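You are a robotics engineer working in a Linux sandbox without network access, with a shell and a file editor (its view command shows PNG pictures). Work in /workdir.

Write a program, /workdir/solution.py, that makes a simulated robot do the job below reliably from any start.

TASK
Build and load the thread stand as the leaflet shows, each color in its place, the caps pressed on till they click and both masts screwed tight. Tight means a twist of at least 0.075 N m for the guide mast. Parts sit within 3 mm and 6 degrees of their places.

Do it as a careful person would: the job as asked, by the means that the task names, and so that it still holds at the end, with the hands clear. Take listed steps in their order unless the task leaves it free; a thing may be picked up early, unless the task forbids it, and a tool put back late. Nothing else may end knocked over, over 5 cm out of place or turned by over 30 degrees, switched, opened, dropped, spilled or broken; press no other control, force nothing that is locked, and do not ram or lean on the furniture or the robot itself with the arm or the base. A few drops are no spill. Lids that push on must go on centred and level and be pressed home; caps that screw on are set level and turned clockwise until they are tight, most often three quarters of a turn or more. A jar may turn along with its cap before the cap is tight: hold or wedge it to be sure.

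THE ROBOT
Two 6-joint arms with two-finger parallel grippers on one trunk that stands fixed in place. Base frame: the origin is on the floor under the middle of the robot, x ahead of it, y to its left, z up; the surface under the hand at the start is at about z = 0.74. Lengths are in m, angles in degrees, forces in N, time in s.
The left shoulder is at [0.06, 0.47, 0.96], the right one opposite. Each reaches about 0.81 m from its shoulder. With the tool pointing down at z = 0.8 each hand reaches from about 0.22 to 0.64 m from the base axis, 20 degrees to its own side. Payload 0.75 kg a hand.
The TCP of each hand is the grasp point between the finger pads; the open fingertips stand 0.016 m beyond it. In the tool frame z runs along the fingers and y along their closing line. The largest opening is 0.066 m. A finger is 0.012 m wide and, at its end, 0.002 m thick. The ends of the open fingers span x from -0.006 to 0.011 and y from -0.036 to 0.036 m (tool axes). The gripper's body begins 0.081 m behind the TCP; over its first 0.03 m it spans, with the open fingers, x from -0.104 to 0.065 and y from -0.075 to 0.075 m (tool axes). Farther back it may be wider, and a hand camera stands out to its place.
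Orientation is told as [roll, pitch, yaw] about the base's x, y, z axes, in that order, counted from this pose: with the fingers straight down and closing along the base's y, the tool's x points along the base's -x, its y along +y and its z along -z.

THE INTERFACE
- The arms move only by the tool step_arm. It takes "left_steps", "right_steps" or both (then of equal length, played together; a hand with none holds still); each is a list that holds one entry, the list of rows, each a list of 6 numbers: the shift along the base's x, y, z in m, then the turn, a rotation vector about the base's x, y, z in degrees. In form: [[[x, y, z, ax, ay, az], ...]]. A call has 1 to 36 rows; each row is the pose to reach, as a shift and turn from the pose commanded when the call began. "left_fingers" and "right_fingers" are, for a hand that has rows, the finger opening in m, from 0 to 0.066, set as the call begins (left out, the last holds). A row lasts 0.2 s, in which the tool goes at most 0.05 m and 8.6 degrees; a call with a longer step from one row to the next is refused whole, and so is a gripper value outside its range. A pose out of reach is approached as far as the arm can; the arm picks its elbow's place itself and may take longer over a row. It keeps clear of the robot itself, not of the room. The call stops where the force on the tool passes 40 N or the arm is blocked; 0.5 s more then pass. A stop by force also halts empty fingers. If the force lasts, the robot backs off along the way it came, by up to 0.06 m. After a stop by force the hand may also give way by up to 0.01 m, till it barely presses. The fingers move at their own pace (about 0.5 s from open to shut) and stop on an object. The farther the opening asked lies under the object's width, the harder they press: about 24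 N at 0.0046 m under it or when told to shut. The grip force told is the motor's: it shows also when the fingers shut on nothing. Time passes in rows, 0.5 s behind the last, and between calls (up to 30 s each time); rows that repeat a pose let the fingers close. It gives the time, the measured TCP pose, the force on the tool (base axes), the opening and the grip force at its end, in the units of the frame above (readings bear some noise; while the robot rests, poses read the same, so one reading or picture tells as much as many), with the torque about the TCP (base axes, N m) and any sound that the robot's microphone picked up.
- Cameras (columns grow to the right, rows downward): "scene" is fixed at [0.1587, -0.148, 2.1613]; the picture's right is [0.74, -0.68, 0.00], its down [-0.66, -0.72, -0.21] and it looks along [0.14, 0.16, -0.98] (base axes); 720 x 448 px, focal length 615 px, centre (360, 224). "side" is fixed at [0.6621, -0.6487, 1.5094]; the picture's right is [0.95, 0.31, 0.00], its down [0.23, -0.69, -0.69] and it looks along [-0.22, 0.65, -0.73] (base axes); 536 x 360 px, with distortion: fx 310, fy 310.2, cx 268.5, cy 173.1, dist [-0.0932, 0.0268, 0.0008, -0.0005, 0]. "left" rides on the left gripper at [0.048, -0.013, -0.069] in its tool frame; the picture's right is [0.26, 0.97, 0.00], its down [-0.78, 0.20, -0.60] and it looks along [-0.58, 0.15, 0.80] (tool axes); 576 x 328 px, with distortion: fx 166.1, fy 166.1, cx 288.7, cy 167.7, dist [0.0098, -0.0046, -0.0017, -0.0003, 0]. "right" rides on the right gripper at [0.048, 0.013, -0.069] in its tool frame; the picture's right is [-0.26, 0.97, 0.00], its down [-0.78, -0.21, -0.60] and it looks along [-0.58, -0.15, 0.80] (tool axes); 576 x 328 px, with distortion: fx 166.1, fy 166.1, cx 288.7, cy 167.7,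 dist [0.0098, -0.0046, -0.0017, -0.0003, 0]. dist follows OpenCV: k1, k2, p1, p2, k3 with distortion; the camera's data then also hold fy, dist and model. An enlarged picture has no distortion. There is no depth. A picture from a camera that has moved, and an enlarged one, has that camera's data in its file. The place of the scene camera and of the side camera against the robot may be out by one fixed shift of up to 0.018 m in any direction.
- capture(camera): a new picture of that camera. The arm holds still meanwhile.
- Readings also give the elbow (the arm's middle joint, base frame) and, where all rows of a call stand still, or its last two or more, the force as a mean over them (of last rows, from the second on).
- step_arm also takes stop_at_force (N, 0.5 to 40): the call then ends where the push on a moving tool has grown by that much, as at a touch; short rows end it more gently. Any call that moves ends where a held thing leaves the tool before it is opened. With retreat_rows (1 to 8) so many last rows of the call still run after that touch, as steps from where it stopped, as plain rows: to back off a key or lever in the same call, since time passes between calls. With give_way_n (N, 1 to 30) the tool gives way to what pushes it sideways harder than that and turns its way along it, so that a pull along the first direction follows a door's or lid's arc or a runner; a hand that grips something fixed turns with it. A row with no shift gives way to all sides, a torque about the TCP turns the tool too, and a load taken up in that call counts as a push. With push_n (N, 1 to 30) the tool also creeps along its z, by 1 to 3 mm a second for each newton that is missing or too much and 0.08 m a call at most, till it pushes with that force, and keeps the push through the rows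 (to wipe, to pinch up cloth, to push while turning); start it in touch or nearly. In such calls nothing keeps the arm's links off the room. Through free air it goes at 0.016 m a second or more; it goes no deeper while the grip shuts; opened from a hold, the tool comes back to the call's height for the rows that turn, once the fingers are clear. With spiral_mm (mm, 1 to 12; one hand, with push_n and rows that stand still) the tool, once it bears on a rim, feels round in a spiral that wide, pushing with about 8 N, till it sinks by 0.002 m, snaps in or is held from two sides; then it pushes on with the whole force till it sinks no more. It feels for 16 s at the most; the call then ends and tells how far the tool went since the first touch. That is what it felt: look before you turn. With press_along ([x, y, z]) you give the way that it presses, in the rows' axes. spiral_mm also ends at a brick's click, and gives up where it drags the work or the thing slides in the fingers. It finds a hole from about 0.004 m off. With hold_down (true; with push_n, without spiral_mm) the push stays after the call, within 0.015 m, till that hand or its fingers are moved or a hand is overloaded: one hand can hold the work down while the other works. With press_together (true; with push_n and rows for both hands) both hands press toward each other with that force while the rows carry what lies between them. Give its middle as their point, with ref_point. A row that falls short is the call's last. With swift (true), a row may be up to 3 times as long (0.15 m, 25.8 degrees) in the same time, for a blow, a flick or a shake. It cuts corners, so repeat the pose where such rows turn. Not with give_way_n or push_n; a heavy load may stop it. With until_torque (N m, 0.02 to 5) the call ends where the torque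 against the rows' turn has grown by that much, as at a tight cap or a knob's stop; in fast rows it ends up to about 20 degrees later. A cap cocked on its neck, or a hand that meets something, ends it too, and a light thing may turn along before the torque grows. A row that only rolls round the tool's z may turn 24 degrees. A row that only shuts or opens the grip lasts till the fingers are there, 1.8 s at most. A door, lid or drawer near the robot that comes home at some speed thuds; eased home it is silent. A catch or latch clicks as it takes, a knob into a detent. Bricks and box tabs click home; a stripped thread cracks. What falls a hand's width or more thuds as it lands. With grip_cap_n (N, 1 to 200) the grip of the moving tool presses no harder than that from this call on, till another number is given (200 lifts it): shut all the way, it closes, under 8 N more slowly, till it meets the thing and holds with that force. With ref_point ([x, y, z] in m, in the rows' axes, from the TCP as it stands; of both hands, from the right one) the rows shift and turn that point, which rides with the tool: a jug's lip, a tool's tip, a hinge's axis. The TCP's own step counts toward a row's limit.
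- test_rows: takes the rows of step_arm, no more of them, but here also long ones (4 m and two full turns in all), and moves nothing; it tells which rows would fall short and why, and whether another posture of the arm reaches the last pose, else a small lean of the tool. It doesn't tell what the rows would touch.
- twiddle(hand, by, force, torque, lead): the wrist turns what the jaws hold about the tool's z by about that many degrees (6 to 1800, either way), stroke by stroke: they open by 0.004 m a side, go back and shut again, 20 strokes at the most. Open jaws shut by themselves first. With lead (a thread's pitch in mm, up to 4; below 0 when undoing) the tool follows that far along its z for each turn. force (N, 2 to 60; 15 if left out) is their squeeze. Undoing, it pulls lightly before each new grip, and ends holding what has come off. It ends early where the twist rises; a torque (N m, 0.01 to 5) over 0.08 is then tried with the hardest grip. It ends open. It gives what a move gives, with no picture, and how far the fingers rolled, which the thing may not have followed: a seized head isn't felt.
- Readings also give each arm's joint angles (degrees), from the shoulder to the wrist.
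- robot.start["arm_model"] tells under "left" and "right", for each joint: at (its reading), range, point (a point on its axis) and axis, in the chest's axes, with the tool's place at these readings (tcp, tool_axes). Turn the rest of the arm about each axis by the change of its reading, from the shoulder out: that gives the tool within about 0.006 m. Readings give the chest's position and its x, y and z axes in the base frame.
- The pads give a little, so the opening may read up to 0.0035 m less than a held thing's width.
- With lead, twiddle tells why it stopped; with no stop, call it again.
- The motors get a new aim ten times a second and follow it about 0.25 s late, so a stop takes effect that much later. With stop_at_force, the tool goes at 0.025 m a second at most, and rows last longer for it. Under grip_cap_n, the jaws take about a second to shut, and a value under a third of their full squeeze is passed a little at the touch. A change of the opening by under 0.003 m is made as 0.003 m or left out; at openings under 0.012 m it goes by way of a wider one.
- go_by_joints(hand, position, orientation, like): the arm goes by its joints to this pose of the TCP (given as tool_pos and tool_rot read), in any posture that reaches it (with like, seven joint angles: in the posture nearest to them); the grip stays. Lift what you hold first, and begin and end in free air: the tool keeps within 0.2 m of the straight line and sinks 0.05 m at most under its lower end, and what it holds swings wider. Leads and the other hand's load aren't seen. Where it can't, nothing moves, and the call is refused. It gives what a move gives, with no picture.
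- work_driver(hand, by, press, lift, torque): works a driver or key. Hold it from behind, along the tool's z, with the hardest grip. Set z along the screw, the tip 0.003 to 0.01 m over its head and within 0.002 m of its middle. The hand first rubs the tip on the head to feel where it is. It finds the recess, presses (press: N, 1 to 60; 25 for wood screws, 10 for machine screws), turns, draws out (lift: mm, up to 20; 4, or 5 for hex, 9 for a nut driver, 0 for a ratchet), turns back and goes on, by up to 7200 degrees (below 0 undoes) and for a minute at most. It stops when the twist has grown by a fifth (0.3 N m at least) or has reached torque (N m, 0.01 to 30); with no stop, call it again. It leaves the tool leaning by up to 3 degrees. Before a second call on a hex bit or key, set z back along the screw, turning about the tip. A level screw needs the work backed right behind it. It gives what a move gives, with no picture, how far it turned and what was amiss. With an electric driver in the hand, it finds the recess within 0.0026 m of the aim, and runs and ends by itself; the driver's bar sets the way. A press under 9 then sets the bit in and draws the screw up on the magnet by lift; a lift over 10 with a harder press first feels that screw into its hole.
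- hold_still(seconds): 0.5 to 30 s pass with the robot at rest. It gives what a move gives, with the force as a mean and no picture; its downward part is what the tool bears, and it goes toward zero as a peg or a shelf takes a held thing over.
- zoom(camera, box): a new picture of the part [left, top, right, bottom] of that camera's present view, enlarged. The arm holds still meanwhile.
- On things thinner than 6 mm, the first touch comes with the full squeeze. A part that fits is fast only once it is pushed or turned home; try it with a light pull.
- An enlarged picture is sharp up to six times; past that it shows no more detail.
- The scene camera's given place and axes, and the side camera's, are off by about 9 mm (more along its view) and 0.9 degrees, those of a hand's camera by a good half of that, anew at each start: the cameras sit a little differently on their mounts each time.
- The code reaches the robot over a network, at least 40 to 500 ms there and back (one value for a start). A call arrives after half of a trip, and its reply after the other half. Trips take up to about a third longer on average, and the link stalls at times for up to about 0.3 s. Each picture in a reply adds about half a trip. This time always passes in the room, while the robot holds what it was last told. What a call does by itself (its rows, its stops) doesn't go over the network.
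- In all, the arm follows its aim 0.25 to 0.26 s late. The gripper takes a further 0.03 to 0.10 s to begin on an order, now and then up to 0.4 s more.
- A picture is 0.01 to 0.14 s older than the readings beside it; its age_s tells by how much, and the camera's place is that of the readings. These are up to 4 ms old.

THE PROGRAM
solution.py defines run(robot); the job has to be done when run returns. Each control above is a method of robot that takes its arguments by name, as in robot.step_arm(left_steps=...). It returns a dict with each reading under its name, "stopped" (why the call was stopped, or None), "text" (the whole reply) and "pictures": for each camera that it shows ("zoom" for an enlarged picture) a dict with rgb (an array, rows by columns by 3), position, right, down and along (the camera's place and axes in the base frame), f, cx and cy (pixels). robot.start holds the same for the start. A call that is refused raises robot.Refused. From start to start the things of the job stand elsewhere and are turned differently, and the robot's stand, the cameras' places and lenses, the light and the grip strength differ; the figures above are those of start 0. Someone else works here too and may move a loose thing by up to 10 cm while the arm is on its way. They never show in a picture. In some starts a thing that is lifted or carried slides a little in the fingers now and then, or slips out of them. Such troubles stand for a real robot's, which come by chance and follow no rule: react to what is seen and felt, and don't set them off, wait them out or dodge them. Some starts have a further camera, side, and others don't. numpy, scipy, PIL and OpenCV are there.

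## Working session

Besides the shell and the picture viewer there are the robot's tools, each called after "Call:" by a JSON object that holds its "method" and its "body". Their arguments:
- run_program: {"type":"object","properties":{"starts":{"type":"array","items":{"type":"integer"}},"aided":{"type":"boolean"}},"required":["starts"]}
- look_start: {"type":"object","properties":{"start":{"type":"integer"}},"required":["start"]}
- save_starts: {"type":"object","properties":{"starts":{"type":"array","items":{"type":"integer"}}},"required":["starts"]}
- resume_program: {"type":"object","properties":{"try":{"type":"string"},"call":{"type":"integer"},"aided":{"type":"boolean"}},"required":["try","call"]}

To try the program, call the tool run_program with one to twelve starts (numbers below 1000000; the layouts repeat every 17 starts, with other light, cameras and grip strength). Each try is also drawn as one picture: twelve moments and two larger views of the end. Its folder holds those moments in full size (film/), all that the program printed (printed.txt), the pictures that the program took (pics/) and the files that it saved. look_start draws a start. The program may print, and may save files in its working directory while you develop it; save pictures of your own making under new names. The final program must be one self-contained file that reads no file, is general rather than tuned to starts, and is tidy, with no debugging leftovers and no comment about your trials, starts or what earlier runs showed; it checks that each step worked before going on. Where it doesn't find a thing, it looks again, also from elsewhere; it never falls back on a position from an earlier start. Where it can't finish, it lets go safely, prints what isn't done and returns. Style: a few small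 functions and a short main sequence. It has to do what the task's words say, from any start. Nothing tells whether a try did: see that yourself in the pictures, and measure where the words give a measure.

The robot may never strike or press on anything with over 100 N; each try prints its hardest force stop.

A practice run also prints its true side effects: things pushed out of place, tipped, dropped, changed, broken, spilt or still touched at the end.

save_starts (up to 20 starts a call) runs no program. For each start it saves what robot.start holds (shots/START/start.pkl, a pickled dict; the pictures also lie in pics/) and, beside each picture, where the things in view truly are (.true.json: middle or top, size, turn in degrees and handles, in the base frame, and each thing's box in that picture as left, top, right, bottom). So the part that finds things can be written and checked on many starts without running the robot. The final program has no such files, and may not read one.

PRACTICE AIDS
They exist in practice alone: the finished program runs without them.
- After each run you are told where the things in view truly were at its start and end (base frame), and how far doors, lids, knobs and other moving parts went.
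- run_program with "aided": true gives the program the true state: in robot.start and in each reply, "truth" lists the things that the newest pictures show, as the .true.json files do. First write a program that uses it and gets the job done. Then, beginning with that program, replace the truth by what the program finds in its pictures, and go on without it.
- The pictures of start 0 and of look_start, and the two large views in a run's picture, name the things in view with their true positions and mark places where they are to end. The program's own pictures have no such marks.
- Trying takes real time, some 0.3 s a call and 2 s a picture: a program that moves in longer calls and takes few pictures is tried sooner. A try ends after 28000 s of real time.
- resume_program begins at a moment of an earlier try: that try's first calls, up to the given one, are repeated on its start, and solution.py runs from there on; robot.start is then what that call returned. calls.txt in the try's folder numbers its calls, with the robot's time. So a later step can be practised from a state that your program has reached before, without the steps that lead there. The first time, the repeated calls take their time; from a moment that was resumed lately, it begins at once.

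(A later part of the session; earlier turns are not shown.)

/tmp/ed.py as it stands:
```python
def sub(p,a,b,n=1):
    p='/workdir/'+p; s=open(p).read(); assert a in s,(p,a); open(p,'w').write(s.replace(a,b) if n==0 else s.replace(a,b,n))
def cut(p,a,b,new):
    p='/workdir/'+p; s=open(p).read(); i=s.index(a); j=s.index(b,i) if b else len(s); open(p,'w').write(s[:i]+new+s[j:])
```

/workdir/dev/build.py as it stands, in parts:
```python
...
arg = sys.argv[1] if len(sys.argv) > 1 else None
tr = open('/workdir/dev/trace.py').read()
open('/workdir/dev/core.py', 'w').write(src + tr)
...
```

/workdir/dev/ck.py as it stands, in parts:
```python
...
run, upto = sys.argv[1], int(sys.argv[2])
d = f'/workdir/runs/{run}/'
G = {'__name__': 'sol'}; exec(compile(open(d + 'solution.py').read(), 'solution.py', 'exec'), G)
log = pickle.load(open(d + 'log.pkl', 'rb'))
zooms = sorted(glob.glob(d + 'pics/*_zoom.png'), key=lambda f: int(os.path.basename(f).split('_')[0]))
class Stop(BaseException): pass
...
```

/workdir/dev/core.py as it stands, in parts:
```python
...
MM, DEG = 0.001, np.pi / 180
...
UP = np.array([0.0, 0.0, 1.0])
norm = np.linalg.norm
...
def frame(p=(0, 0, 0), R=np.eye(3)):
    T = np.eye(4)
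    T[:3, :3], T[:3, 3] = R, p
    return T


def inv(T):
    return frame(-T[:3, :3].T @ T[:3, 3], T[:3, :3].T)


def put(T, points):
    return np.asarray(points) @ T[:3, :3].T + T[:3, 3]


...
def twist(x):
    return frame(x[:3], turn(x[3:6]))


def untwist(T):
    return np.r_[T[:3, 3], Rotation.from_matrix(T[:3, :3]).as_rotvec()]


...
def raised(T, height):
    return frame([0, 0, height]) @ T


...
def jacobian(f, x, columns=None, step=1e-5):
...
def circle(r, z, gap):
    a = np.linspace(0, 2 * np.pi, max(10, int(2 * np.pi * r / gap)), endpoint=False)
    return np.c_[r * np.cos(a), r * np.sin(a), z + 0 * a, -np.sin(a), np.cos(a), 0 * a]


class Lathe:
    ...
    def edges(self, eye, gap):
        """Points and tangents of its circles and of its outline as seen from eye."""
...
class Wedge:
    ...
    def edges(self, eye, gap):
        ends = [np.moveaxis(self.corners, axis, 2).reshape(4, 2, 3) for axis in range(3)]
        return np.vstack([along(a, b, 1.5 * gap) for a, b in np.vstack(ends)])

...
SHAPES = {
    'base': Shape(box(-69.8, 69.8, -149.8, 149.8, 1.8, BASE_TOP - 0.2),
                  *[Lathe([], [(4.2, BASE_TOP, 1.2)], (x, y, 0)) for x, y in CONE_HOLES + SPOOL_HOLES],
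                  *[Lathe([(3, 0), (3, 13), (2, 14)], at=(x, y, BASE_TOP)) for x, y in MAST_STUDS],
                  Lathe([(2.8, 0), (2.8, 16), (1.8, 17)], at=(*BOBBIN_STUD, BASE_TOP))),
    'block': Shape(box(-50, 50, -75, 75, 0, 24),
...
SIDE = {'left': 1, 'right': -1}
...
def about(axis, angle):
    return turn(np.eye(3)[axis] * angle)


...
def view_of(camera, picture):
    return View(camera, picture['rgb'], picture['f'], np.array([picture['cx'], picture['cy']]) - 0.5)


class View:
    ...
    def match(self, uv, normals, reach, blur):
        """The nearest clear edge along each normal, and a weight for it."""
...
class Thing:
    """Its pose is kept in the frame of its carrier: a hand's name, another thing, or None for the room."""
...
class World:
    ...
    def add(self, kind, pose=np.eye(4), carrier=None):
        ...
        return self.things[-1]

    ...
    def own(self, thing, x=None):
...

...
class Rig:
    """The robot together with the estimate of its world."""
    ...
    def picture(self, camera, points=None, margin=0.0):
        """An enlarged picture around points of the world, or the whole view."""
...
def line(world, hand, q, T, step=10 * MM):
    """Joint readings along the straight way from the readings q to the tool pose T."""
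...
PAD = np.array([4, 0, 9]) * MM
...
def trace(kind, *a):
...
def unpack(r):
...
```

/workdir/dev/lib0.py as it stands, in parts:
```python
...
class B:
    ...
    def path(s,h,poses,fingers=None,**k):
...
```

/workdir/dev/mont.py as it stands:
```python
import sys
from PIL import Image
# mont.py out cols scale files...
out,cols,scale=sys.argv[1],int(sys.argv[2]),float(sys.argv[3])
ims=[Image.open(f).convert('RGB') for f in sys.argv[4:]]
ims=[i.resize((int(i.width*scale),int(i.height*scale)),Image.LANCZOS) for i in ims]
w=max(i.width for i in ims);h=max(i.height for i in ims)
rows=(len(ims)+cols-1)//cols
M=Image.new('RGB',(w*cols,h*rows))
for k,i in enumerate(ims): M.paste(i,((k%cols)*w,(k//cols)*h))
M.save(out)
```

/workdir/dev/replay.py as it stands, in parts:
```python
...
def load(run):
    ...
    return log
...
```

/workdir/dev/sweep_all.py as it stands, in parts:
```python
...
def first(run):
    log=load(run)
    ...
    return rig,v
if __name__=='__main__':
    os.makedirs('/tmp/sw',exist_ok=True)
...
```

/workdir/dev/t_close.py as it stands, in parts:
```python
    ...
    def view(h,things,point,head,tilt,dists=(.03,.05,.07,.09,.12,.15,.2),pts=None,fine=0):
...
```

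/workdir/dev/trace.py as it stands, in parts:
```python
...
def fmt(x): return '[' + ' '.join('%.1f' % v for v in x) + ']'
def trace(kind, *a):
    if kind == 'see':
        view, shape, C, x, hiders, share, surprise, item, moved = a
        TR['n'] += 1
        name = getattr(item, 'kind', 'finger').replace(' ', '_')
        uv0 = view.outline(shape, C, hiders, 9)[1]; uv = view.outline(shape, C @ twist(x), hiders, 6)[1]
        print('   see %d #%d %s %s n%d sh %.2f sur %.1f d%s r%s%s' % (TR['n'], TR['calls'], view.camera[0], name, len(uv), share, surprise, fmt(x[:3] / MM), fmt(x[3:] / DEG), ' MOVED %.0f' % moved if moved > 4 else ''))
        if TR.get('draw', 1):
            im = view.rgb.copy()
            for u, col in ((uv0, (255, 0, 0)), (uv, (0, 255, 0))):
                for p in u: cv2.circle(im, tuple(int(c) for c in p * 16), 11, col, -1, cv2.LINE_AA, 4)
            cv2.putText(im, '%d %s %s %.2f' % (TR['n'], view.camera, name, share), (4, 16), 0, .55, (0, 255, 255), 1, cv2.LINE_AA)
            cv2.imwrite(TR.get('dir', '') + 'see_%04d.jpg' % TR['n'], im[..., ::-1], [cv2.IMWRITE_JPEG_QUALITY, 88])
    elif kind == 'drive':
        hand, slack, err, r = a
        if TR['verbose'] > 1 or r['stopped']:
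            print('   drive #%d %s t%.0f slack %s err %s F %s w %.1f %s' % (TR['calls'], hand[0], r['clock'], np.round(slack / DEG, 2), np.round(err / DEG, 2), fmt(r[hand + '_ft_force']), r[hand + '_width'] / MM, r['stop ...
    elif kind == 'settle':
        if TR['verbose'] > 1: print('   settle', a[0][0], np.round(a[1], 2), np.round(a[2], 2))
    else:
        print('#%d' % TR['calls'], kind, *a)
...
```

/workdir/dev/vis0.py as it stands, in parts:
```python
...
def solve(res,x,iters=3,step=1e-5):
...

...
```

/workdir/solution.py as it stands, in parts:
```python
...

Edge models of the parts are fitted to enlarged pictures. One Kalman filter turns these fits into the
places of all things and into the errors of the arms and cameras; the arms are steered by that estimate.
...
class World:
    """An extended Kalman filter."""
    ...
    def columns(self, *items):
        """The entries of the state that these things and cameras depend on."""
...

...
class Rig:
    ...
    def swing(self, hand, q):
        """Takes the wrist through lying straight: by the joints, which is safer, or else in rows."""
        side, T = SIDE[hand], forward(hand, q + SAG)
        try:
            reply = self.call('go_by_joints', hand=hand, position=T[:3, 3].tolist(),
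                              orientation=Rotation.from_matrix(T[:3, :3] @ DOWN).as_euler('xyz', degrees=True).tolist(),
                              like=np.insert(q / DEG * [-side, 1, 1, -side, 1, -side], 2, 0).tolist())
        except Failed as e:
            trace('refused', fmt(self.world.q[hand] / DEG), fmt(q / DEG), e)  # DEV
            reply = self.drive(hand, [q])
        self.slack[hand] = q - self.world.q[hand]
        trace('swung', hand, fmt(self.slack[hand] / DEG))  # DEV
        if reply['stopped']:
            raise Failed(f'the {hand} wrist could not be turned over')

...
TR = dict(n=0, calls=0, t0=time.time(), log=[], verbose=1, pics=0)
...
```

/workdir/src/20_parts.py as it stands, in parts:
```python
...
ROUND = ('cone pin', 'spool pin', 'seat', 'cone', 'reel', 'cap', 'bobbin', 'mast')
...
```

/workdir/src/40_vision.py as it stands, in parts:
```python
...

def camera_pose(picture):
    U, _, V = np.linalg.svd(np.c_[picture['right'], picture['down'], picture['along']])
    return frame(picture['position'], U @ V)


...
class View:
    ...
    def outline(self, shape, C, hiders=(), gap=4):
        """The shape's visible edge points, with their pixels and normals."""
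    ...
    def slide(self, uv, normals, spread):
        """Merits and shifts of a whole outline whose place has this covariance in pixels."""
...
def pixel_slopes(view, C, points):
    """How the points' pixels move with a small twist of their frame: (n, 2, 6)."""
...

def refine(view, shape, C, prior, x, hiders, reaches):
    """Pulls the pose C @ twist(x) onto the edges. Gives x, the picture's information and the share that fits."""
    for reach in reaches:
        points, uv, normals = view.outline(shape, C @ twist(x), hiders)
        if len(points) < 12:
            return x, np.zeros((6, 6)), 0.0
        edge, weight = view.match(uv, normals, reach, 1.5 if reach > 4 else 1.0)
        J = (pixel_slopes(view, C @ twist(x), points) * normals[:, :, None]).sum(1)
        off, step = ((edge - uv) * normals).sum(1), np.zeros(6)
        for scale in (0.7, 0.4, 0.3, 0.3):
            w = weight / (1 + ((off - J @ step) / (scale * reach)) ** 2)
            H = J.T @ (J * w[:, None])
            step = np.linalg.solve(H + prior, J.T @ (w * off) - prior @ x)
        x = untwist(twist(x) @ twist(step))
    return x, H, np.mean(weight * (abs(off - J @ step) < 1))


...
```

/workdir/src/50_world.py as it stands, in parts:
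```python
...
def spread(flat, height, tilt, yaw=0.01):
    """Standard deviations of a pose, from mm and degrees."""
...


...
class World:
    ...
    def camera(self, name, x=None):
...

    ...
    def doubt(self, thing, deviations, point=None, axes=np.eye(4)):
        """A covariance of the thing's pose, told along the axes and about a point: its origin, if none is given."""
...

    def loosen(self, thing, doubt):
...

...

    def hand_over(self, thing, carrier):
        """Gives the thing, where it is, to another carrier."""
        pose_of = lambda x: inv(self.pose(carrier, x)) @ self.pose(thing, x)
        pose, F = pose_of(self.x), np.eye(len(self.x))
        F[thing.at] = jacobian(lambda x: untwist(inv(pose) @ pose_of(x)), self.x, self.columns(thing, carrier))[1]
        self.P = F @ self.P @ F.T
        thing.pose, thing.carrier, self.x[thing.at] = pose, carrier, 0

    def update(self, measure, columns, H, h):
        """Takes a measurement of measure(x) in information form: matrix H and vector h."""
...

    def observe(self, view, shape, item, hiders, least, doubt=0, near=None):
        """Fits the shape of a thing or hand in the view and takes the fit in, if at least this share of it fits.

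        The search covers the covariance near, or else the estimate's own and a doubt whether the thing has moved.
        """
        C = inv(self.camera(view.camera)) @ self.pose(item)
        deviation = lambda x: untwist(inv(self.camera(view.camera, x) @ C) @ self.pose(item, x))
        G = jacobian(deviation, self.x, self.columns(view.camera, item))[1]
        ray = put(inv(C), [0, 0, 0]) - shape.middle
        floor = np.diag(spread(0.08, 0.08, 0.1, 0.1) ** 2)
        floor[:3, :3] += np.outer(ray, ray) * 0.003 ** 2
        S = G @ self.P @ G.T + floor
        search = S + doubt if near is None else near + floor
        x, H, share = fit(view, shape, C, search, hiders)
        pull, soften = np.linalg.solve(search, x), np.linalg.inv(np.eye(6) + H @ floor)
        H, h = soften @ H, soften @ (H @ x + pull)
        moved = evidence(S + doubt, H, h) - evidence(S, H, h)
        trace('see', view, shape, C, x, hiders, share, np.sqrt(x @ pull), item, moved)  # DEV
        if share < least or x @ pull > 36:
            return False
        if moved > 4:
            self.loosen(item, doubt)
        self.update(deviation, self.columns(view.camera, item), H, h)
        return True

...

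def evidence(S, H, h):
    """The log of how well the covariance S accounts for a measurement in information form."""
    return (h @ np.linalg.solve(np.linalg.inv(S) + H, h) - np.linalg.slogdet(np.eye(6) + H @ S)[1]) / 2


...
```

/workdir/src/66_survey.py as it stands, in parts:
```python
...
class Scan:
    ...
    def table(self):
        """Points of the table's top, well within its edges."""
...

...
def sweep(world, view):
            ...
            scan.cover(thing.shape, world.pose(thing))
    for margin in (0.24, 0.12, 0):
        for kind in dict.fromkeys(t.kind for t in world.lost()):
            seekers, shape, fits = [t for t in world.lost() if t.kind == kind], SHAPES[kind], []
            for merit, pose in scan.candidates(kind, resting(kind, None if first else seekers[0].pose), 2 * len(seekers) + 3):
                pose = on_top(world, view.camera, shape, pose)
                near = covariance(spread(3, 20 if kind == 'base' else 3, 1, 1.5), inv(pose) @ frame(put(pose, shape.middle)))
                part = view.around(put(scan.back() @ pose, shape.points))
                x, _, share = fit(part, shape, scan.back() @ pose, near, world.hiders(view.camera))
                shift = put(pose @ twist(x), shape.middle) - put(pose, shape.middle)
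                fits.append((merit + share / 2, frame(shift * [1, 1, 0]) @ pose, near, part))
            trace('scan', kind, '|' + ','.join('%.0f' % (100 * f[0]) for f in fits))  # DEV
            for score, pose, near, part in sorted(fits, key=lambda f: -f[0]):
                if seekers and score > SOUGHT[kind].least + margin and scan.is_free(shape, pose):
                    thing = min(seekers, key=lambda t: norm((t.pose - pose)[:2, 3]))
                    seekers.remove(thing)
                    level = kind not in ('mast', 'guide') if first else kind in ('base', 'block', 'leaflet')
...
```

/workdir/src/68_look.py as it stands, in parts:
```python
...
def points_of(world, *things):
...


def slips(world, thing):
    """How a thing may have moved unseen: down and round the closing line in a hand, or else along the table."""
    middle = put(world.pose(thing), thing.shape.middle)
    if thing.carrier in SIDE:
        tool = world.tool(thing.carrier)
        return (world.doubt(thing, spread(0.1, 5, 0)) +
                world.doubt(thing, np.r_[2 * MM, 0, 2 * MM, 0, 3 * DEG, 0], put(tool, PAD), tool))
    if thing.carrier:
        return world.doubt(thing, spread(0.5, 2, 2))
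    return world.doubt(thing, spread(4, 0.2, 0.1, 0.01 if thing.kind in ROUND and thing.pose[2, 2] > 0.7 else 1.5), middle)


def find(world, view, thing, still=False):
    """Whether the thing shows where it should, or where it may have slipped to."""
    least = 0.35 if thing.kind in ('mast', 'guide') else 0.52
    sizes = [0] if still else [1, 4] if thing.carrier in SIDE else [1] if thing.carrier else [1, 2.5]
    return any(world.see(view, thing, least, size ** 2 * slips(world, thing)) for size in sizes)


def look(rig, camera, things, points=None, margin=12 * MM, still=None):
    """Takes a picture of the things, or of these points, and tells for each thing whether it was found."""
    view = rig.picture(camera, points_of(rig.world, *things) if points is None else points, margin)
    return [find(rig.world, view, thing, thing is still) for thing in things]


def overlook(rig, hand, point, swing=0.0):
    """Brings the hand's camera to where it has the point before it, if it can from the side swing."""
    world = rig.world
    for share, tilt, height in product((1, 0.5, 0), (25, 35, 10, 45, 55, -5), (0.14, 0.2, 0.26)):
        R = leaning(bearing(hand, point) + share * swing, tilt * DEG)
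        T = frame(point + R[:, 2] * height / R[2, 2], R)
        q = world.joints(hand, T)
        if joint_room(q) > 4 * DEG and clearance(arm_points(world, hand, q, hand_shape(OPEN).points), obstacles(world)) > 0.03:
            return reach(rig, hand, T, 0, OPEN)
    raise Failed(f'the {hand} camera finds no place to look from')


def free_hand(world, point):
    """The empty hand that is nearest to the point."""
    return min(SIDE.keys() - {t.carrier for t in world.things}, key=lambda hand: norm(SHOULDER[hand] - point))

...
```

View /tmp/m.png

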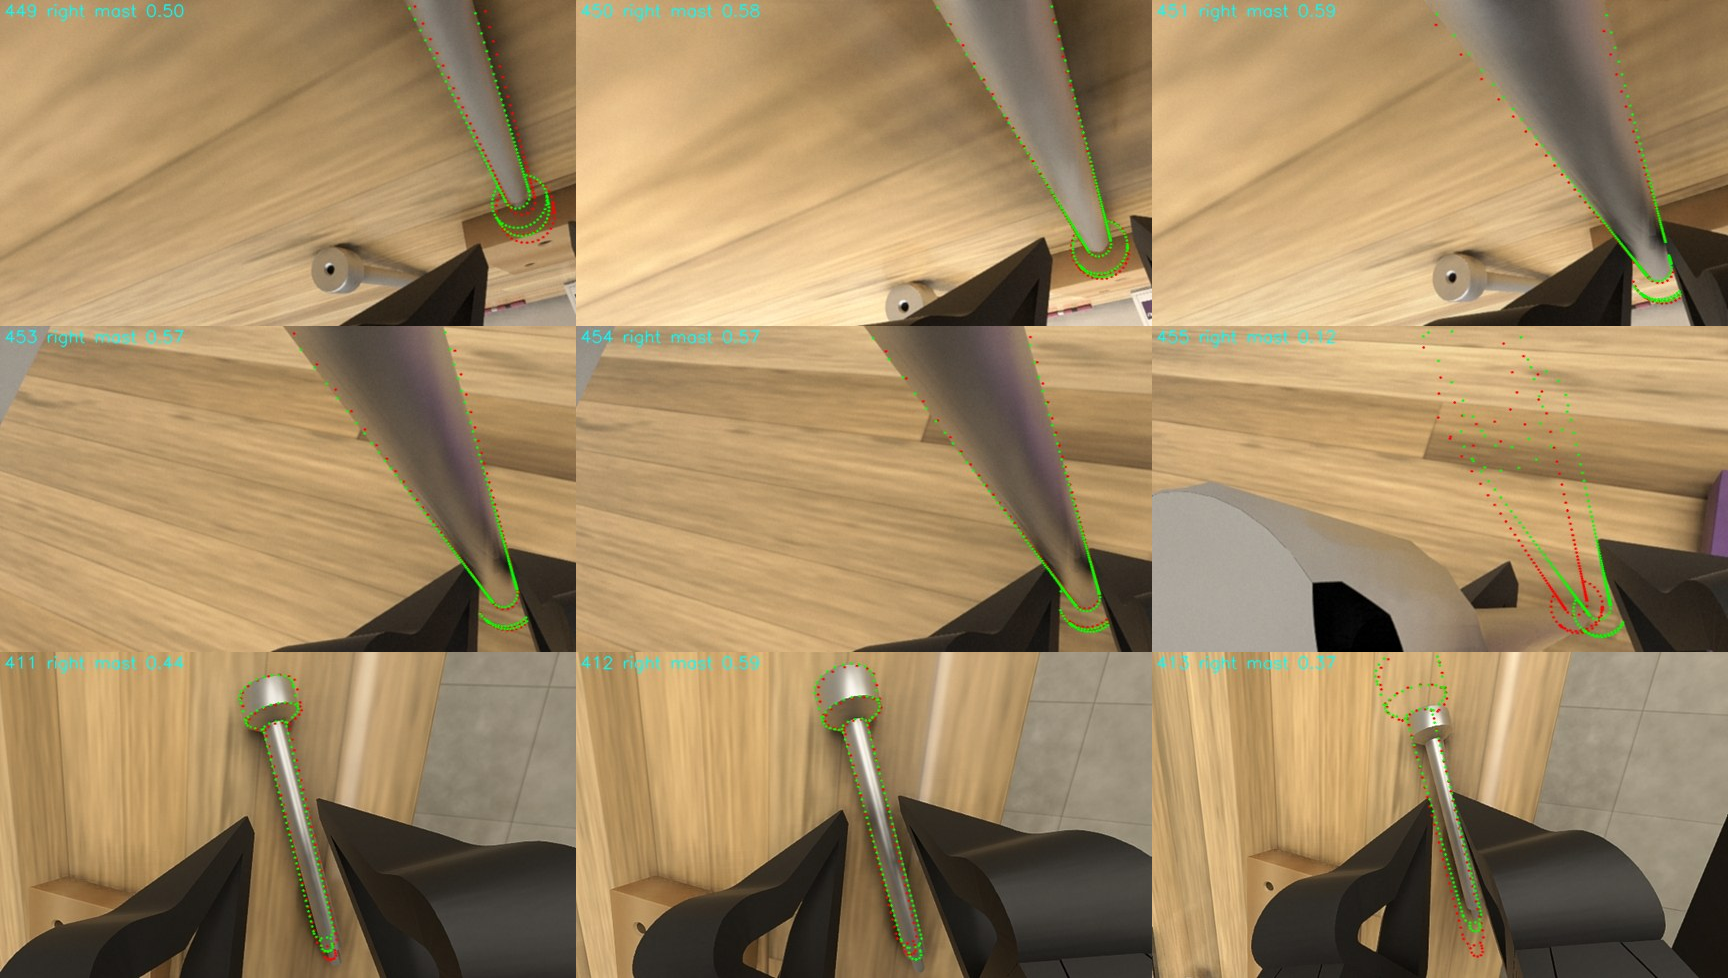

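```bash
cd /workdir; df -h /workdir /tmp | cut -c1-80; du -sh runs; cat > dev/looks.py <<'E'
"looks.py run [upto]: replays a try's own program and saves the state before each World.see (not in sweeps) to looks.pkl"
import sys, os, glob, pickle, io, contextlib, re, numpy as np, cv2
run, upto = sys.argv[1], int(sys.argv[2]) if len(sys.argv) > 2 else 10**6
d = f'/workdir/runs/{run}/'
G = {'__name__': 'sol'}; exec(compile(open(d + 'solution.py').read(), 'solution.py', 'exec'), G)
log = pickle.load(open(d + 'log.pkl', 'rb')); upto = min(upto, len(log) - 1)
zooms = sorted(glob.glob(d + 'pics/*_zoom.png'), key=lambda f: int(os.path.basename(f).split('_')[0]))
class Stop(BaseException): pass
class Refused(Exception): pass
class Fake:
    Refused = Refused
    def __init__(s): s.start = G['unpack'](log[0][2]); s.i = s.z = 0
    def __getattr__(s, name):
        def f(**k):
            if s.i >= upto: raise Stop
            n, a, r = log[s.i + 1]
            if name == 'go_by_joints' and (n != name or np.abs(np.subtract(a['like'], k['like'])).max() > 0.2): raise Refused('replay')
            if n != name: print('DIVERGED', s.i, file=sys.stderr); raise Stop
            s.i += 1; r = G['unpack'](r); G['TR']['calls'] = s.i
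            if n == 'zoom':
                if s.z < len(zooms):
                    im = cv2.imread(zooms[s.z])[..., ::-1].copy()
                    if np.abs(im.astype(int) - r['pictures']['zoom']['rgb']).mean() < 3: r['pictures']['zoom']['rgb'] = im
                s.z += 1
            return r
        return f
G['TR']['draw'] = 0
exec(open('/workdir/dev/record.py').read(), G)
os.chdir('/tmp'); fake = Fake()
main = G['run'].__closure__[0].cell_contents
with contextlib.redirect_stdout(io.StringIO()):
    try: main(fake)
    except Stop: pass
    except Exception as e: print('EXC', repr(e), file=sys.stderr)
pickle.dump(G['LOOKS'], open(d + 'looks.pkl', 'wb')); print(run, fake.i, len(G['LOOKS']), flush=True)
E
cat > dev/record.py <<'E'
LOOKS = []
_see = World.see
def _recorded(w, view, thing, *a, **k):
    key = (TR['calls'], w.things.index(thing))
    if k.get('near') is None and tuple(view.size) in ((576, 328), (720, 448)) and not (LOOKS and LOOKS[-1]['key'] == key):
        ix = lambda c: w.things.index(c) if isinstance(c, Thing) else c
        cols = sorted(w.columns(view.camera, thing))
        LOOKS.append(dict(key=key, see=TR['n'] + 1, camera=view.camera, cols=cols, P=w.P[np.ix_(cols, cols)].copy(),
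                          world={**w.__dict__, 'P': None, 'table': None, 'x': w.x.copy(), 'q': dict(w.q), 'width': dict(w.width),
                                 'things': [dict(t.__dict__, shape=None, carrier=ix(t.carrier)) for t in w.things]}))
    return _see(w, view, thing, *a, **k)
World.see = _recorded
E
export OMP_NUM_THREADS=1
(for a in "037_start72 800" "037_start65 592" "037_start67 326" "037_start70 110" "037_start76 396" "037_start77 516" "037_start68 104" "037_start57 76" "037_start71 84" "037_start73 55" "037_start75 66" "037_start69 25" 033_start{45,47,48,50,51,55,56,60} 029_start{34,35,39,41}; do echo $a; done | xargs -L1 -P2 python dev/looks.py > /tmp/looks.txt 2>&1 &) ; sleep 2; echo started
```

```text
Filesystem      Size  Used Avail Use% Mounted on
/dev/vda        252G  6.5G   75G   8% /
/dev/vda        252G  6.5G   75G   8% /
4.9G	runs
started
```

```bash
cd /workdir; python - <<'E'
import re,glob
for f in sorted(glob.glob('runs/0[23]*/trace.txt')):
    if f[5:8] not in('029','033','037'): continue
    held=None; phase=''
    for l in open(f):
        if 'Trying' in l and '037' in f and '77' not in f and '67' not in f: break
        m=re.match(r'#\d+ grip (.*) [\d.]+$',l)
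        if m: held=m.group(1).split()[-1]; phase='lift'
        if ' read ' in l: phase='touch'
        if '== leg' in l and 'held' in l: phase='carry'
        if ' left ' in l and 'tilt' in l or 'stroke' in l or 'press' in l: held=None
        m=re.match(r'\s+see (\d+) #\d+ \w (\S+) n(\d+) sh ([\d.]+) sur \S+ d\[(.*?)\] r\[(.*?)\] MOVED (\d+)',l)
        if m and held and m.group(2).endswith(held) and phase!='touch':
            d=[float(v) for v in m.group(5).split()]; r=[float(v) for v in m.group(6).split()]
            if max(map(abs,d))>2.5 and d[2]<15: print(f[5:16],phase,*m.groups())
E
```

```text
029_start34 lift 35 mast 146 0.56 -0.0 3.5 -5.4 2.1 0.1 -0.1 27
029_start34 carry 37 mast 142 0.74 0.4 -3.3 -10.3 -1.4 -0.2 -0.9 341
029_start41 carry 125 mast 128 0.74 2.0 0.3 -2.9 0.1 -0.8 -0.1 22
033_start50 carry 50 cone_pin 61 0.58 -1.9 0.3 2.8 0.4 3.1 -0.1 18
033_start50 carry 52 cone_pin 53 0.58 -3.2 0.4 2.9 0.6 5.1 3.1 6
033_start50 lift 480 mast 97 0.84 10.2 -0.1 -2.2 -0.1 -3.9 0.1 27
033_start50 carry 534 guide 206 0.57 0.0 2.6 -0.0 -0.0 0.4 0.0 15
033_start50 carry 538 guide 126 0.92 -0.3 -2.8 -1.4 -0.3 0.1 -0.1 9
033_start51 carry 48 cone_pin 96 0.80 3.5 -0.2 0.1 0.1 -1.7 -1.1 6
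033_start51 carry 235 reel 223 0.90 -0.2 -0.1 -3.7 0.5 1.7 0.6 275
033_start55 carry 59 cone_pin 86 0.44 -2.0 -0.7 3.4 -0.5 2.5 -1.1 80
033_start55 carry 413 guide 148 0.98 -0.1 3.0 0.8 0.8 0.4 -0.1 7
033_start56 carry 50 cone_pin 72 0.50 0.4 -0.1 8.9 0.1 0.3 -0.3 359
033_start56 lift 57 cone_pin 101 0.43 -3.3 0.6 8.9 0.6 4.7 0.0 102
033_start60 carry 106 seat 171 0.71 -0.4 -0.0 -4.3 0.1 -0.1 -2.5 375
037_start57 carry 39 cone_pin 64 0.52 1.2 -0.6 12.0 -0.3 -0.9 -1.0 341
037_start57 carry 61 cone_pin 38 0.60 12.2 -0.1 -5.1 -0.0 -3.0 -0.6 71
037_start57 carry 64 cone_pin 43 0.50 0.5 -0.0 6.5 -0.0 -0.3 -0.1 133
037_start65 carry 156 cone 215 0.72 -0.6 0.2 -6.3 0.5 1.2 5.4 842
037_start70 lift 64 cone_pin 87 0.60 -0.2 -0.2 3.4 0.1 0.1 -0.0 8
037_start70 carry 76 cone_pin 58 0.59 -2.3 -1.1 4.4 -1.1 2.3 -0.2 52
037_start72 lift 413 mast 126 0.37 -2.6 -0.4 -0.7 -0.4 6.6 0.7 40
037_start72 carry 414 mast 111 0.19 -25.6 -0.5 12.9 -0.7 14.3 9.3 511
037_start72 carry 415 mast 107 0.23 18.2 -0.0 -9.0 -1.3 -0.8 17.8 346
037_start73 carry 48 cone_pin 38 0.34 3.3 -0.2 4.0 -0.1 -6.2 0.2 11
037_start77 lift 33 cone_pin 105 0.73 0.6 -0.5 -10.0 -0.1 -0.4 0.0 81
037_start77 carry 154 cone_pin 76 0.51 -1.1 -0.4 -15.0 -0.1 1.6 -0.1 12
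037_start77 carry 238 cone_pin 53 0.56 42.8 1.4 -13.8 0.1 -13.8 -0.1 820
037_start77 carry 241 cone_pin 64 0.60 0.5 0.1 -5.3 -0.4 -6.3 -4.3 278
037_start77 carry 244 cone_pin 63 0.56 -5.5 -0.5 -10.0 -0.5 2.6 -1.2 154
037_start77 carry 247 cone_pin 69 0.53 -2.0 -0.3 -4.9 -0.3 1.4 -0.3 20
037_start77 lift 295 cone_pin 102 0.82 3.3 -0.7 4.9 -0.6 -1.9 -1.9 20
037_start77 lift 344 seat 182 0.18 0.6 -0.4 9.8 -1.5 1.2 0.2 86
037_start77 lift 345 seat 153 0.46 -5.2 1.3 -25.6 1.0 8.8 -0.1 646
```

```bash
cd /workdir; python - <<'E'
import pickle,numpy as np
log=pickle.load(open('runs/037_start77/log.pkl','rb'))
for rng in (range(355,361),range(512,518)):
    for i in rng:
        n,a,r=log[i]
        if n!='zoom': print(i,n,len(a.get('left_steps',[[]])[0]),a.get('left_fingers'),'t%.1f'%r['clock'],np.round(r['left_tool_pos'],3),'w%.1f'%(r['left_width']*1e3),r['left_gripper_force'],r['stopped'],r.get('heard'))
        else: print(i,'zoom')
E
r=runs/037_start77; sed -n 629,636p $r/trace.txt | cut -c1-120; python dev/mont.py /tmp/m.png 3 0.8 $r/see_0343.jpg $r/see_0344.jpg $r/see_0345.jpg $r/see_0033.jpg $r/see_0154.jpg runs/037_start65/see_0156.jpg; cat /tmp/looks.txt
```

```text
355 step_arm 4 None t520.0 [0.626 0.294 0.773] w37.9 0.0 None None
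356 step_arm 3 0.0 t521.5 [0.626 0.294 0.773] w20.3 33.0 None None
357 step_arm 6 None t523.4 [0.624 0.293 0.804] w7.8 0.1 None None
358 zoom
359 step_arm 15 None t526.8 [0.624 0.294 0.804] w0.0 25.9 stopped in row 1 (left hand): the held thing left the tool; the commanded pose is now the measured one None
360 step_arm 3 0.0 t528.0 [0.624 0.294 0.804] w0.0 26.2 None None
512 step_arm 3 None t774.8 [0.51  0.204 0.797] w54.1 0.0 None None
513 step_arm 3 0.0 t776.3 [0.511 0.203 0.797] w35.1 33.5 None None
514 step_arm 6 None t778.2 [0.509 0.204 0.83 ] w35.1 33.0 None None
515 zoom
516 step_arm 12 None t782.9 [ 0.513 -0.008  0.935] w0.0 22.8 stopped in row 12 (left hand): the held thing left the tool; the commanded pose is now the measured one None
517 step_arm 3 0.0 t784.2 [ 0.513 -0.008  0.935] w0.0 22.4 None None
#507 == leg red cone left cost 0.9 goal  t764
   see 463 #509 l cone n246 sh 0.84 sur 0.6 d[0.8 -0.3 -0.1] r[0.1 -0.1 -1.4]
   see 464 #511 l cone n251 sh 0.86 sur 2.1 d[0.3 -0.7 -0.5] r[-0.2 -0.2 -0.9]
#512 at [-0.2 1.1 -0.4]
#513 grip red cone 35.1
   see 465 #515 l cone n238 sh 0.79 sur 0.4 d[0.4 -0.7 -0.4] r[-0.3 -0.2 0.2]
#515 == leg red cone left cost 0.3 goal held t778
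#516 TEXT ['stopped in row 12 (left hand): the held thing left the tool; the commanded pose is now the measured one']
```

View /tmp/m.png

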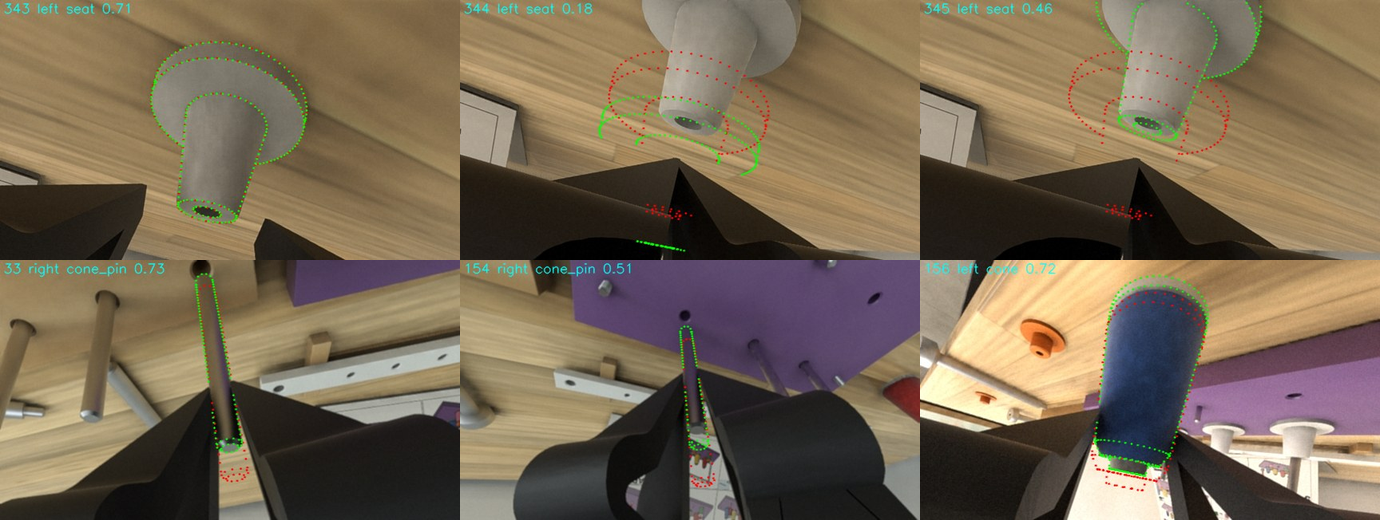

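```bash
cd /workdir; python - <<'E'
exec(open('/tmp/ed.py').read())
cut('src/40_vision.py',"def refine",None,'''def merit_of(shares, shape, C):
    """Grows with the length of outline that fits, and shrinks with that which doesn't."""
    return (shares - 0.25).sum() * norm(put(C, shape.middle))


def glance(view, shape, C, hiders):
    """The merit of a pose that may be some pixels off."""
    _, uv, normals = view.outline(shape, C, hiders)
    if len(uv) < 12:
        return -np.inf
    edge, weight = view.match(uv, normals, 5, 1.5)
    return merit_of(weight / (1 + (norm(edge - uv, axis=1) / 4) ** 2), shape, C)


def refine(view, shape, C, prior, x, hiders, reaches):
    """Pulls the pose C @ twist(x) onto the edges."""
    for reach in reaches:
        points, uv, normals = view.outline(shape, C @ twist(x), hiders)
        if len(points) < 12:
            return NO_FIT
        edge, weight = view.match(uv, normals, reach, 1.5 if reach > 4 else 1.0)
        J = (pixel_slopes(view, C @ twist(x), points) * normals[:, :, None]).sum(1)
        off, step = ((edge - uv) * normals).sum(1), np.zeros(6)
        for scale in (0.7, 0.4, 0.3, 0.3):
            w = weight / (1 + ((off - J @ step) / (scale * reach)) ** 2)
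            H = J.T @ (J * w[:, None])
            step = np.linalg.solve(H + prior, J.T @ (w * off) - prior @ x)
        x = untwist(twist(x) @ twist(step))
    shares = weight * (abs(off - J @ step) < 1)
    return Fit(x, H, shares.mean(), max(merit_of(shares, shape, C @ twist(x)), 0) * np.exp(-0.015 * x @ prior @ x))


def fit(view, shape, C, spread, hiders=()):
    """Fits a shape that is expected at the pose C with this covariance; as refine, but searches first."""
    points, uv, normals = view.outline(shape, C, hiders)
    if len(points) < 12:
        return NO_FIT
    slopes = pixel_slopes(view, C, points)
    J, prior = slopes.mean(0), np.linalg.inv(spread)
    gain = spread @ J.T @ np.linalg.inv(J @ spread @ J.T + 0.1 * np.eye(2))
    left = spread - gain @ J @ spread
    rest = np.sqrt(np.einsum('nai,ij,naj->n', slopes, left, slopes).mean())
    draws = np.random.default_rng(0).multivariate_normal(np.zeros(6), left, int(min(rest ** 2 / 2, 60)), check_valid='ignore')
    starts = [(np.inf, np.zeros(6))]
    for x in np.vstack([np.zeros(6), draws]):
        uv, normals = view.outline(shape, C @ twist(x), hiders)[1:]
        if len(uv) >= 12:
            starts += [(merit, x + gain @ shift) for merit, shift in view.slide(uv, normals, J @ spread @ J.T)]
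    reaches = [r for r in (10, 7, 5) if r < 2.5 * rest] + [3, 2.5, 2, 2]
    fits = [refine(view, shape, C, prior, x, hiders, reaches)
            for _, x in sorted(starts, key=lambda s: -s[0])[:4 + len(draws) // 6]]
    return max(fits, key=lambda f: f.merit)

''')
sub('src/40_vision.py',"def camera_pose","""# A fitted pose: its twist from the expected one, the picture's information on it, the share of the outline that fits, its merit.
Fit = namedtuple('Fit', 'x information share merit')
NO_FIT = Fit(np.zeros(6), np.zeros((6, 6)), 0.0, 0.0)


def camera_pose""")
sub('src/66_survey.py',"x, _, share = fit(part","x, _, share, _ = fit(part")
sub('src/50_world.py','''    def hand_over(self, thing, carrier):
        """Gives the thing, where it is, to another carrier."""
        pose_of = lambda x: inv(self.pose(carrier, x)) @ self.pose(thing, x)
''','''    def hand_over(self, thing, carrier, move=np.eye(4)):
        """Gives the thing to a carrier, where it is or after a move in its own frame."""
        pose_of = lambda x: inv(self.pose(carrier, x)) @ self.pose(thing, x) @ move
''')
cut('src/50_world.py',"    def observe(","def evidence",'''    def expect(self, camera, item, shape, move=np.eye(4)):
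        """The item's pose in the camera's frame, its deviation as the state changes, and the covariance of that.

        Last comes the covariance that no fit gets under.
        """
        C = inv(self.camera(camera)) @ self.pose(item) @ move
        deviation = lambda x: untwist(inv(self.camera(camera, x) @ C) @ self.pose(item, x) @ move)
        G = jacobian(deviation, self.x, self.columns(camera, item))[1]
        ray = put(inv(C), [0, 0, 0]) - shape.middle
        floor = np.diag(spread(0.08, 0.08, 0.1, 0.1) ** 2)
        floor[:3, :3] += np.outer(ray, ray) * 0.003 ** 2
        return C, deviation, G @ self.P @ G.T + floor, floor

    def observe(self, view, shape, item, hiders, least, doubt=0, near=None):
        """Fits the shape of a thing or hand in the view and takes the fit in, if at least this share of it fits.

        The search covers the covariance near, or else the estimate's own and a doubt whether the thing has moved.
        """
        C, deviation, S, floor = self.expect(view.camera, item, shape)
        search = S + doubt if near is None else near + floor
        x, H, share, _ = fit(view, shape, C, search, hiders)
        pull, soften = np.linalg.solve(search, x), np.linalg.inv(np.eye(6) + H @ floor)
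        H, h = soften @ H, soften @ (H @ x + pull)
        moved = evidence(S + doubt, H, h) - evidence(S, H, h)
        trace('see', view, shape, C, x, hiders, share, np.sqrt(x @ pull), item, moved)  # DEV
        if share < least or x @ pull > 36:
            return False
        if moved > 4:
            self.loosen(item, doubt)
        self.update(deviation, self.columns(view.camera, item), H, h)
        return True

    def see(self, view, thing, least, doubt=0, near=None):
        return self.observe(view, thing.shape, thing, self.hiders(view.camera, thing), least, doubt, near)

    def rethink(self, view, thing, moves, doubt, margin):
        """Moves the thing by one of the moves, in its own frame, if it then fits better by this margin."""
        hiders, C = self.hiders(view.camera, thing), inv(self.camera(view.camera)) @ self.pose(thing)
        moves = [np.eye(4)] + sorted(moves, key=lambda move: -glance(view, thing.shape, C @ move, hiders))[:5]
        fits = [fit(view, thing.shape, C @ move, self.expect(view.camera, thing, thing.shape, move)[2] + doubt, hiders) for move in moves]
        best = max(range(len(fits)), key=lambda i: fits[i].merit)
        trace('rethink', thing, moves[best], fits[0], fits[best])  # DEV
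        if fits[best].share > 0.4 and fits[best].merit > margin * fits[0].merit:
            self.hand_over(thing, thing.carrier, moves[best])
            self.loosen(thing, doubt)

    def is_hidden(self, view, thing):
        C = inv(self.camera(view.camera)) @ self.pose(thing)
        shown, whole = [len(view.outline(thing.shape, C, hiders)[0]) for hiders in (self.hiders(view.camera, thing), ())]
        return shown < max(25, whole / 2)


''')
cut('src/68_look.py',"def slips","def overlook",'''def slips(world, thing):
    """How a thing may have moved unseen: a little in a hand or in its place, or else along the table."""
    if thing.carrier in SIDE:
        tool = world.tool(thing.carrier)
        return (world.doubt(thing, spread(0.1, 1.5, 0)) +
                world.doubt(thing, np.r_[0.7 * MM, 0, 0.7 * MM, 0, 1 * DEG, 0], put(tool, PAD), tool))
    if thing.carrier:
        return world.doubt(thing, spread(0.5, 2, 1.5))
    upright = thing.kind in ROUND and thing.pose[2, 2] > 0.7
    return world.doubt(thing, spread(4, 0.2, 0.1, 0.01 if upright else 1.5), put(world.pose(thing), thing.shape.middle))


def slides(world, thing, pushed):
    """The moves that a held thing may have made: down between the fingers, and round their closing line.

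    Only one that was pushed may have gone up; only such a one, or a mast by its weight, may have swung.
    """
    pose, pad = world.pose(thing), world.tool(thing.carrier) @ frame(PAD)
    down = (pad[:3, 1] * pad[2, 1] - UP) * MM
    swing = 60 if thing.kind == 'mast' else 15 * pushed
    return [inv(pose) @ pad @ frame(R=about(1, angle * DEG)) @ inv(pad) @ frame(down * drop) @ pose
            for drop in np.arange(-12 * pushed, 29, 2) for angle in np.arange(-swing, swing + 1, 3)]


def turn_round(world, view, thing):
    """Settles which way round a thing lies that looks much the same both ways."""
    middle = frame(put(world.pose(thing), thing.shape.middle))
    move = inv(world.pose(thing)) @ middle @ frame(R=about(2, np.pi)) @ inv(middle) @ world.pose(thing)
    world.rethink(view, thing, [move], 4 * slips(world, thing), 1.03)


def find(world, view, thing, still=False, pushed=False):
    """Whether the thing shows where it should, or where it may have slipped to; None if too much of it is hidden."""
    least = 0.35 if thing.kind in SHINY or thing.carrier in SIDE else 0.52
    if thing.carrier in SIDE and view.camera in SIDE:
        world.rethink(view, thing, slides(world, thing, pushed), slips(world, thing), 1.25)
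    if any(world.see(view, thing, least, size ** 2 * slips(world, thing)) for size in ([0] if still else [1] if thing.carrier else [1, 2.5])):
        return True
    return None if world.is_hidden(view, thing) else False


def look(rig, camera, things, points=None, margin=12 * MM, still=None, pushed=False):
    """Takes a picture of the things, or of these points, and tells for each thing whether it was found."""
    view = rig.picture(camera, points_of(rig.world, *things) if points is None else points, margin)
    return [find(rig.world, view, thing, thing is still, pushed) for thing in things]


''')
sub('src/20_parts.py',"\nOPEN = ","SHINY = ('cone pin', 'spool pin', 'mast', 'guide')\n\nOPEN = ")
sub('dev/trace.py',"    elif kind == 'drive':","""    elif kind == 'rethink':
        thing, move, f0, f1 = a; x = untwist(move @ twist(f1.x)); TR['rethink'] = (x, f0, f1)
        if f1.merit > 1.02 * f0.merit: print('   rethink %s d%s r%s sh %.2f -> %.2f merit x%.2f' % (thing, fmt(x[:3] / MM), fmt(x[3:] / DEG), f0.share, f1.share, f1.merit / max(f0.merit, 1e-3)))
    elif kind == 'drive':""")
E
python dev/build.py core; cat /tmp/looks.txt; cat dev/replay.py | head -30
```

```text
import sys; sys.path.insert(0,'/workdir/dev')
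from core import *
import core
KIND={'thread stand base':'base','thread guide':'guide','cone pin':'cone pin','spool pin':'spool pin','cone seat':'seat','thread cone':'cone','thread reel':'reel','wound bobbin':'bobbin'}
class Fake:
    def __init__(s,start): s.start=start
def load(run):
    log=pickle.load(open(f'/workdir/runs/{run}/log.pkl','rb'))
    return log
def views(log):
    "yields (index, rig, view)"
    rig=Rig(Fake(unpack(log[0][2]))); w=rig.world
    yield 0,rig,None
    for i,(name,args,r) in enumerate(log[1:],1):
        if name=='zoom':
            p=unpack(r)['pictures']['zoom']; c=args['camera']
            if c in SIDE: w.moved(c,polish(c,camera_pose(p)@inv(w.mount[c]),w.q[c]))
            yield i,rig,view_of(c,p)
        elif 'left_tool_pos' in r: rig.take(r)
def mosaic_of(log):
    s=unpack(log[0][2])['pictures']['scene']
    tiles=[unpack(r)['pictures']['zoom'] for n,a,r in log if n=='zoom' and a['camera']=='scene'][:9]
    whole={k:3*s[k] for k in ('f','cx','cy')}; size=tuple(3*np.array(s['rgb'].shape[1::-1]))
    rgb=cv2.resize(s['rgb'],size)
    for t in tiles:
        k=whole['f']/t['f']
        M=np.array([[k,0,whole['cx']-.5-k*(t['cx']-.5)],[0,k,whole['cy']-.5-k*(t['cy']-.5)]])
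        cv2.warpAffine(t['rgb'],M,size,rgb,borderMode=cv2.BORDER_TRANSPARENT)
    return view_of('scene',{**whole,'rgb':rgb}),camera_pose(s)
def topdown(v,C,px=.002,x=(1.1,.2),y=(.75,-.75)):
```

```bash
cd /workdir; cat > dev/evalfind.py <<'E'
"evalfind.py mode run...: runs find on recorded looks"
import sys, os, io, contextlib, copy; sys.path.insert(0,'/workdir/dev')
from replay import *
core.TR['draw']=0
def world_of(L):
    w=World.__new__(World); w.__dict__.update(copy.deepcopy(L['world']))
    w.P=np.zeros((len(w.x),)*2); w.P[np.ix_(L['cols'],L['cols'])]=L['P']
    ts=[Thing(t['kind'],None,None,None) for t in w.things]
    for t,s in zip(ts,w.things): t.__dict__.update(s,shape=SHAPES[s['kind']],carrier=ts[s['carrier']] if isinstance(s['carrier'],int) else s['carrier'])
    w.things=ts; return w
def cases(run):
    log=load(run)
    for L in pickle.load(open(f'/workdir/runs/{run}/looks.pkl','rb')):
        i,k=L['key']
        yield L,(lambda L=L,i=i,k=k:(lambda w:(w,view_of(L['camera'],unpack(log[i][2])['pictures']['zoom']),w.things[k]))(world_of(L)))
def quiet(f,*a,**k):
    out=io.StringIO()
    with contextlib.redirect_stdout(out): r=f(*a,**k)
    return r,out.getvalue()
def draw(w,v,t,name,before=None):
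    im=v.rgb.copy(); h=w.hiders(v.camera,t)
    for C,col in ((before,(255,0,0)),(inv(w.camera(v.camera))@w.pose(t),(0,255,0))):
        if C is not None:
            for p in v.outline(t.shape,C,h,8)[1]: cv2.circle(im,tuple(int(c) for c in p*16),11,col,-1,cv2.LINE_AA,4)
    cv2.putText(im,name,(4,16),0,.55,(0,255,255),1,cv2.LINE_AA); os.makedirs('/tmp/ev',exist_ok=True); cv2.imwrite(f'/tmp/ev/{name}.jpg',im[...,::-1])
if __name__=='__main__':
    mode=sys.argv[1]
    for run in sys.argv[2:]:
        n=0; t0=time.process_time()
        txt=open(f'/workdir/runs/{run}/trace.txt').read().splitlines(); touched=set(); on=False
        for l in txt:
            if ' read ' in l: on=True
            if ' grip ' in l: on=False
            if l.startswith('   see') and on: touched.add(int(l.split()[1]))
        for L,make in cases(run):
            s=L['world']['things'][L['key'][1]]
            if s['carrier'] not in SIDE or L['camera']=='scene': continue
            pushed=L['see'] in touched
            w,v,t=make(); old=w.own(t); C=inv(w.camera(v.camera))@w.pose(t); name='%s_%d'%(run[:3]+run[9:],L['see'])
            if mode!='held':
                if pushed or n%3: n+=not pushed; continue
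                quiet(find,w,v,t); ref=w.own(t); w,v,t=make(); d=(4,9,17)[n//3%3]
                t.pose=inv(w.tool(t.carrier))@raised(w.tool(t.carrier)@t.pose,d*MM); old=ref
            ok,out=quiet(find,w,v,t,False,pushed); n+=1
            x=untwist(inv(old)@w.own(t)); r,f0,f1=core.TR['rethink']
            if not ok or abs(x[:3]).max()>2*MM:
                print(name,t.kind,'push' if pushed else '',ok,'d',fmt(x[:3]/MM),'r',fmt(x[3:5]/DEG),'sh %.2f %.2f x%.2f'%(f0.share,f1.share,f1.merit/max(f0.merit,1e-3)),d if mode!='held' else '',flush=True); draw(w,v,t,name,C)
        print(run,n,'looks %.0f s'%(time.process_time()-t0),flush=True)
E
sleep 240; cat /tmp/looks.txt
```

```text
037_start65 592 0
037_start72 799 16
037_start70 110 0
037_start67 326 0
037_start76 396 0
```

```bash
cd /workdir; pkill -f xargs; pkill -f dev/looks.py; python - <<'E'
import pickle,cv2,collections
log=pickle.load(open('runs/037_start70/log.pkl','rb'))
print(collections.Counter((a['camera'],cv2.imdecode(r['pictures']['zoom']['rgb'],1).shape[:2]) for n,a,r in log[:110] if n=='zoom'))
E
python - <<'E'
exec(open('/tmp/ed.py').read())
sub('dev/record.py',"tuple(view.size) in ((576, 328), (720, 448))","view.rgb is TR.get('last')")
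open('/workdir/dev/record.py','a').write('''_picture = Rig.picture
def _kept(*a, **k):
    view = _picture(*a, **k); TR['last'] = view.rgb; return view
Rig.picture = _kept
''')
E
export OMP_NUM_THREADS=1
for a in "037_start70 110" "037_start68 104" "037_start57 76" "037_start71 84" "037_start73 55" "037_start75 66" "037_start69 25" "037_start77 516" "037_start72 800" "037_start65 592" "037_start67 326"  "037_start76 396" 033_start{45,47,48,50,51,55,56,60} 029_start{34,35,39,41}; do echo $a; done > /tmp/jobs.txt; (xargs -L1 -P2 python dev/looks.py < /tmp/jobs.txt > /tmp/looks.txt 2>&1 &); sleep 200; cat /tmp/looks.txt
```

```text
Counter({('right', (326, 576)): 40, ('scene', (448, 720)): 9, ('left', (326, 576)): 9})
037_start68 104 56
037_start70 110 62
037_start57 76 38
037_start71 84 44
037_start75 66 29
037_start73 55 23
037_start69 25 5
```

```bash
cd /workdir; export OMP_NUM_THREADS=1; python dev/evalfind.py held 037_start{70,68,57,71,73,75} 2>&1 | cut -c1-130; cat /tmp/looks.txt | tail -n +8
```

```text
03770_57 cone pin push True d [2.4 -2.6 0.4] r [-1.9 -2.1] sh 0.50 0.60 x1.38 
03770_64 cone pin  True d [-0.4 -0.2 -24.8] r [-0.0 0.2] sh 0.59 0.71 x1.51 
03770_67 cone pin  True d [-0.5 -0.1 -28.9] r [-0.2 0.9] sh 0.66 0.67 x1.30 
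03770_79 cone pin push True d [-6.3 -3.4 -3.8] r [-3.1 5.8] sh 0.47 0.54 x1.56 
03770_82 cone pin push True d [6.0 1.9 -3.9] r [2.2 -4.6] sh 0.46 0.55 x1.29 
037_start70 15 looks 11 s
03768_76 cone pin push False d [0.0 0.0 0.0] r [0.0 0.0] sh 0.27 0.35 x5.44 
037_start68 13 looks 9 s
03757_60 cone pin  False d [0.0 0.0 0.0] r [0.0 0.0] sh 0.30 0.31 x1.43 
037_start57 8 looks 6 s
03771_65 cone pin  True d [-0.2 -0.0 -19.4] r [-0.1 -0.2] sh 0.43 0.60 x1.73 
037_start71 10 looks 7 s
037_start73 4 looks 2 s
037_start75 6 looks 5 s
```

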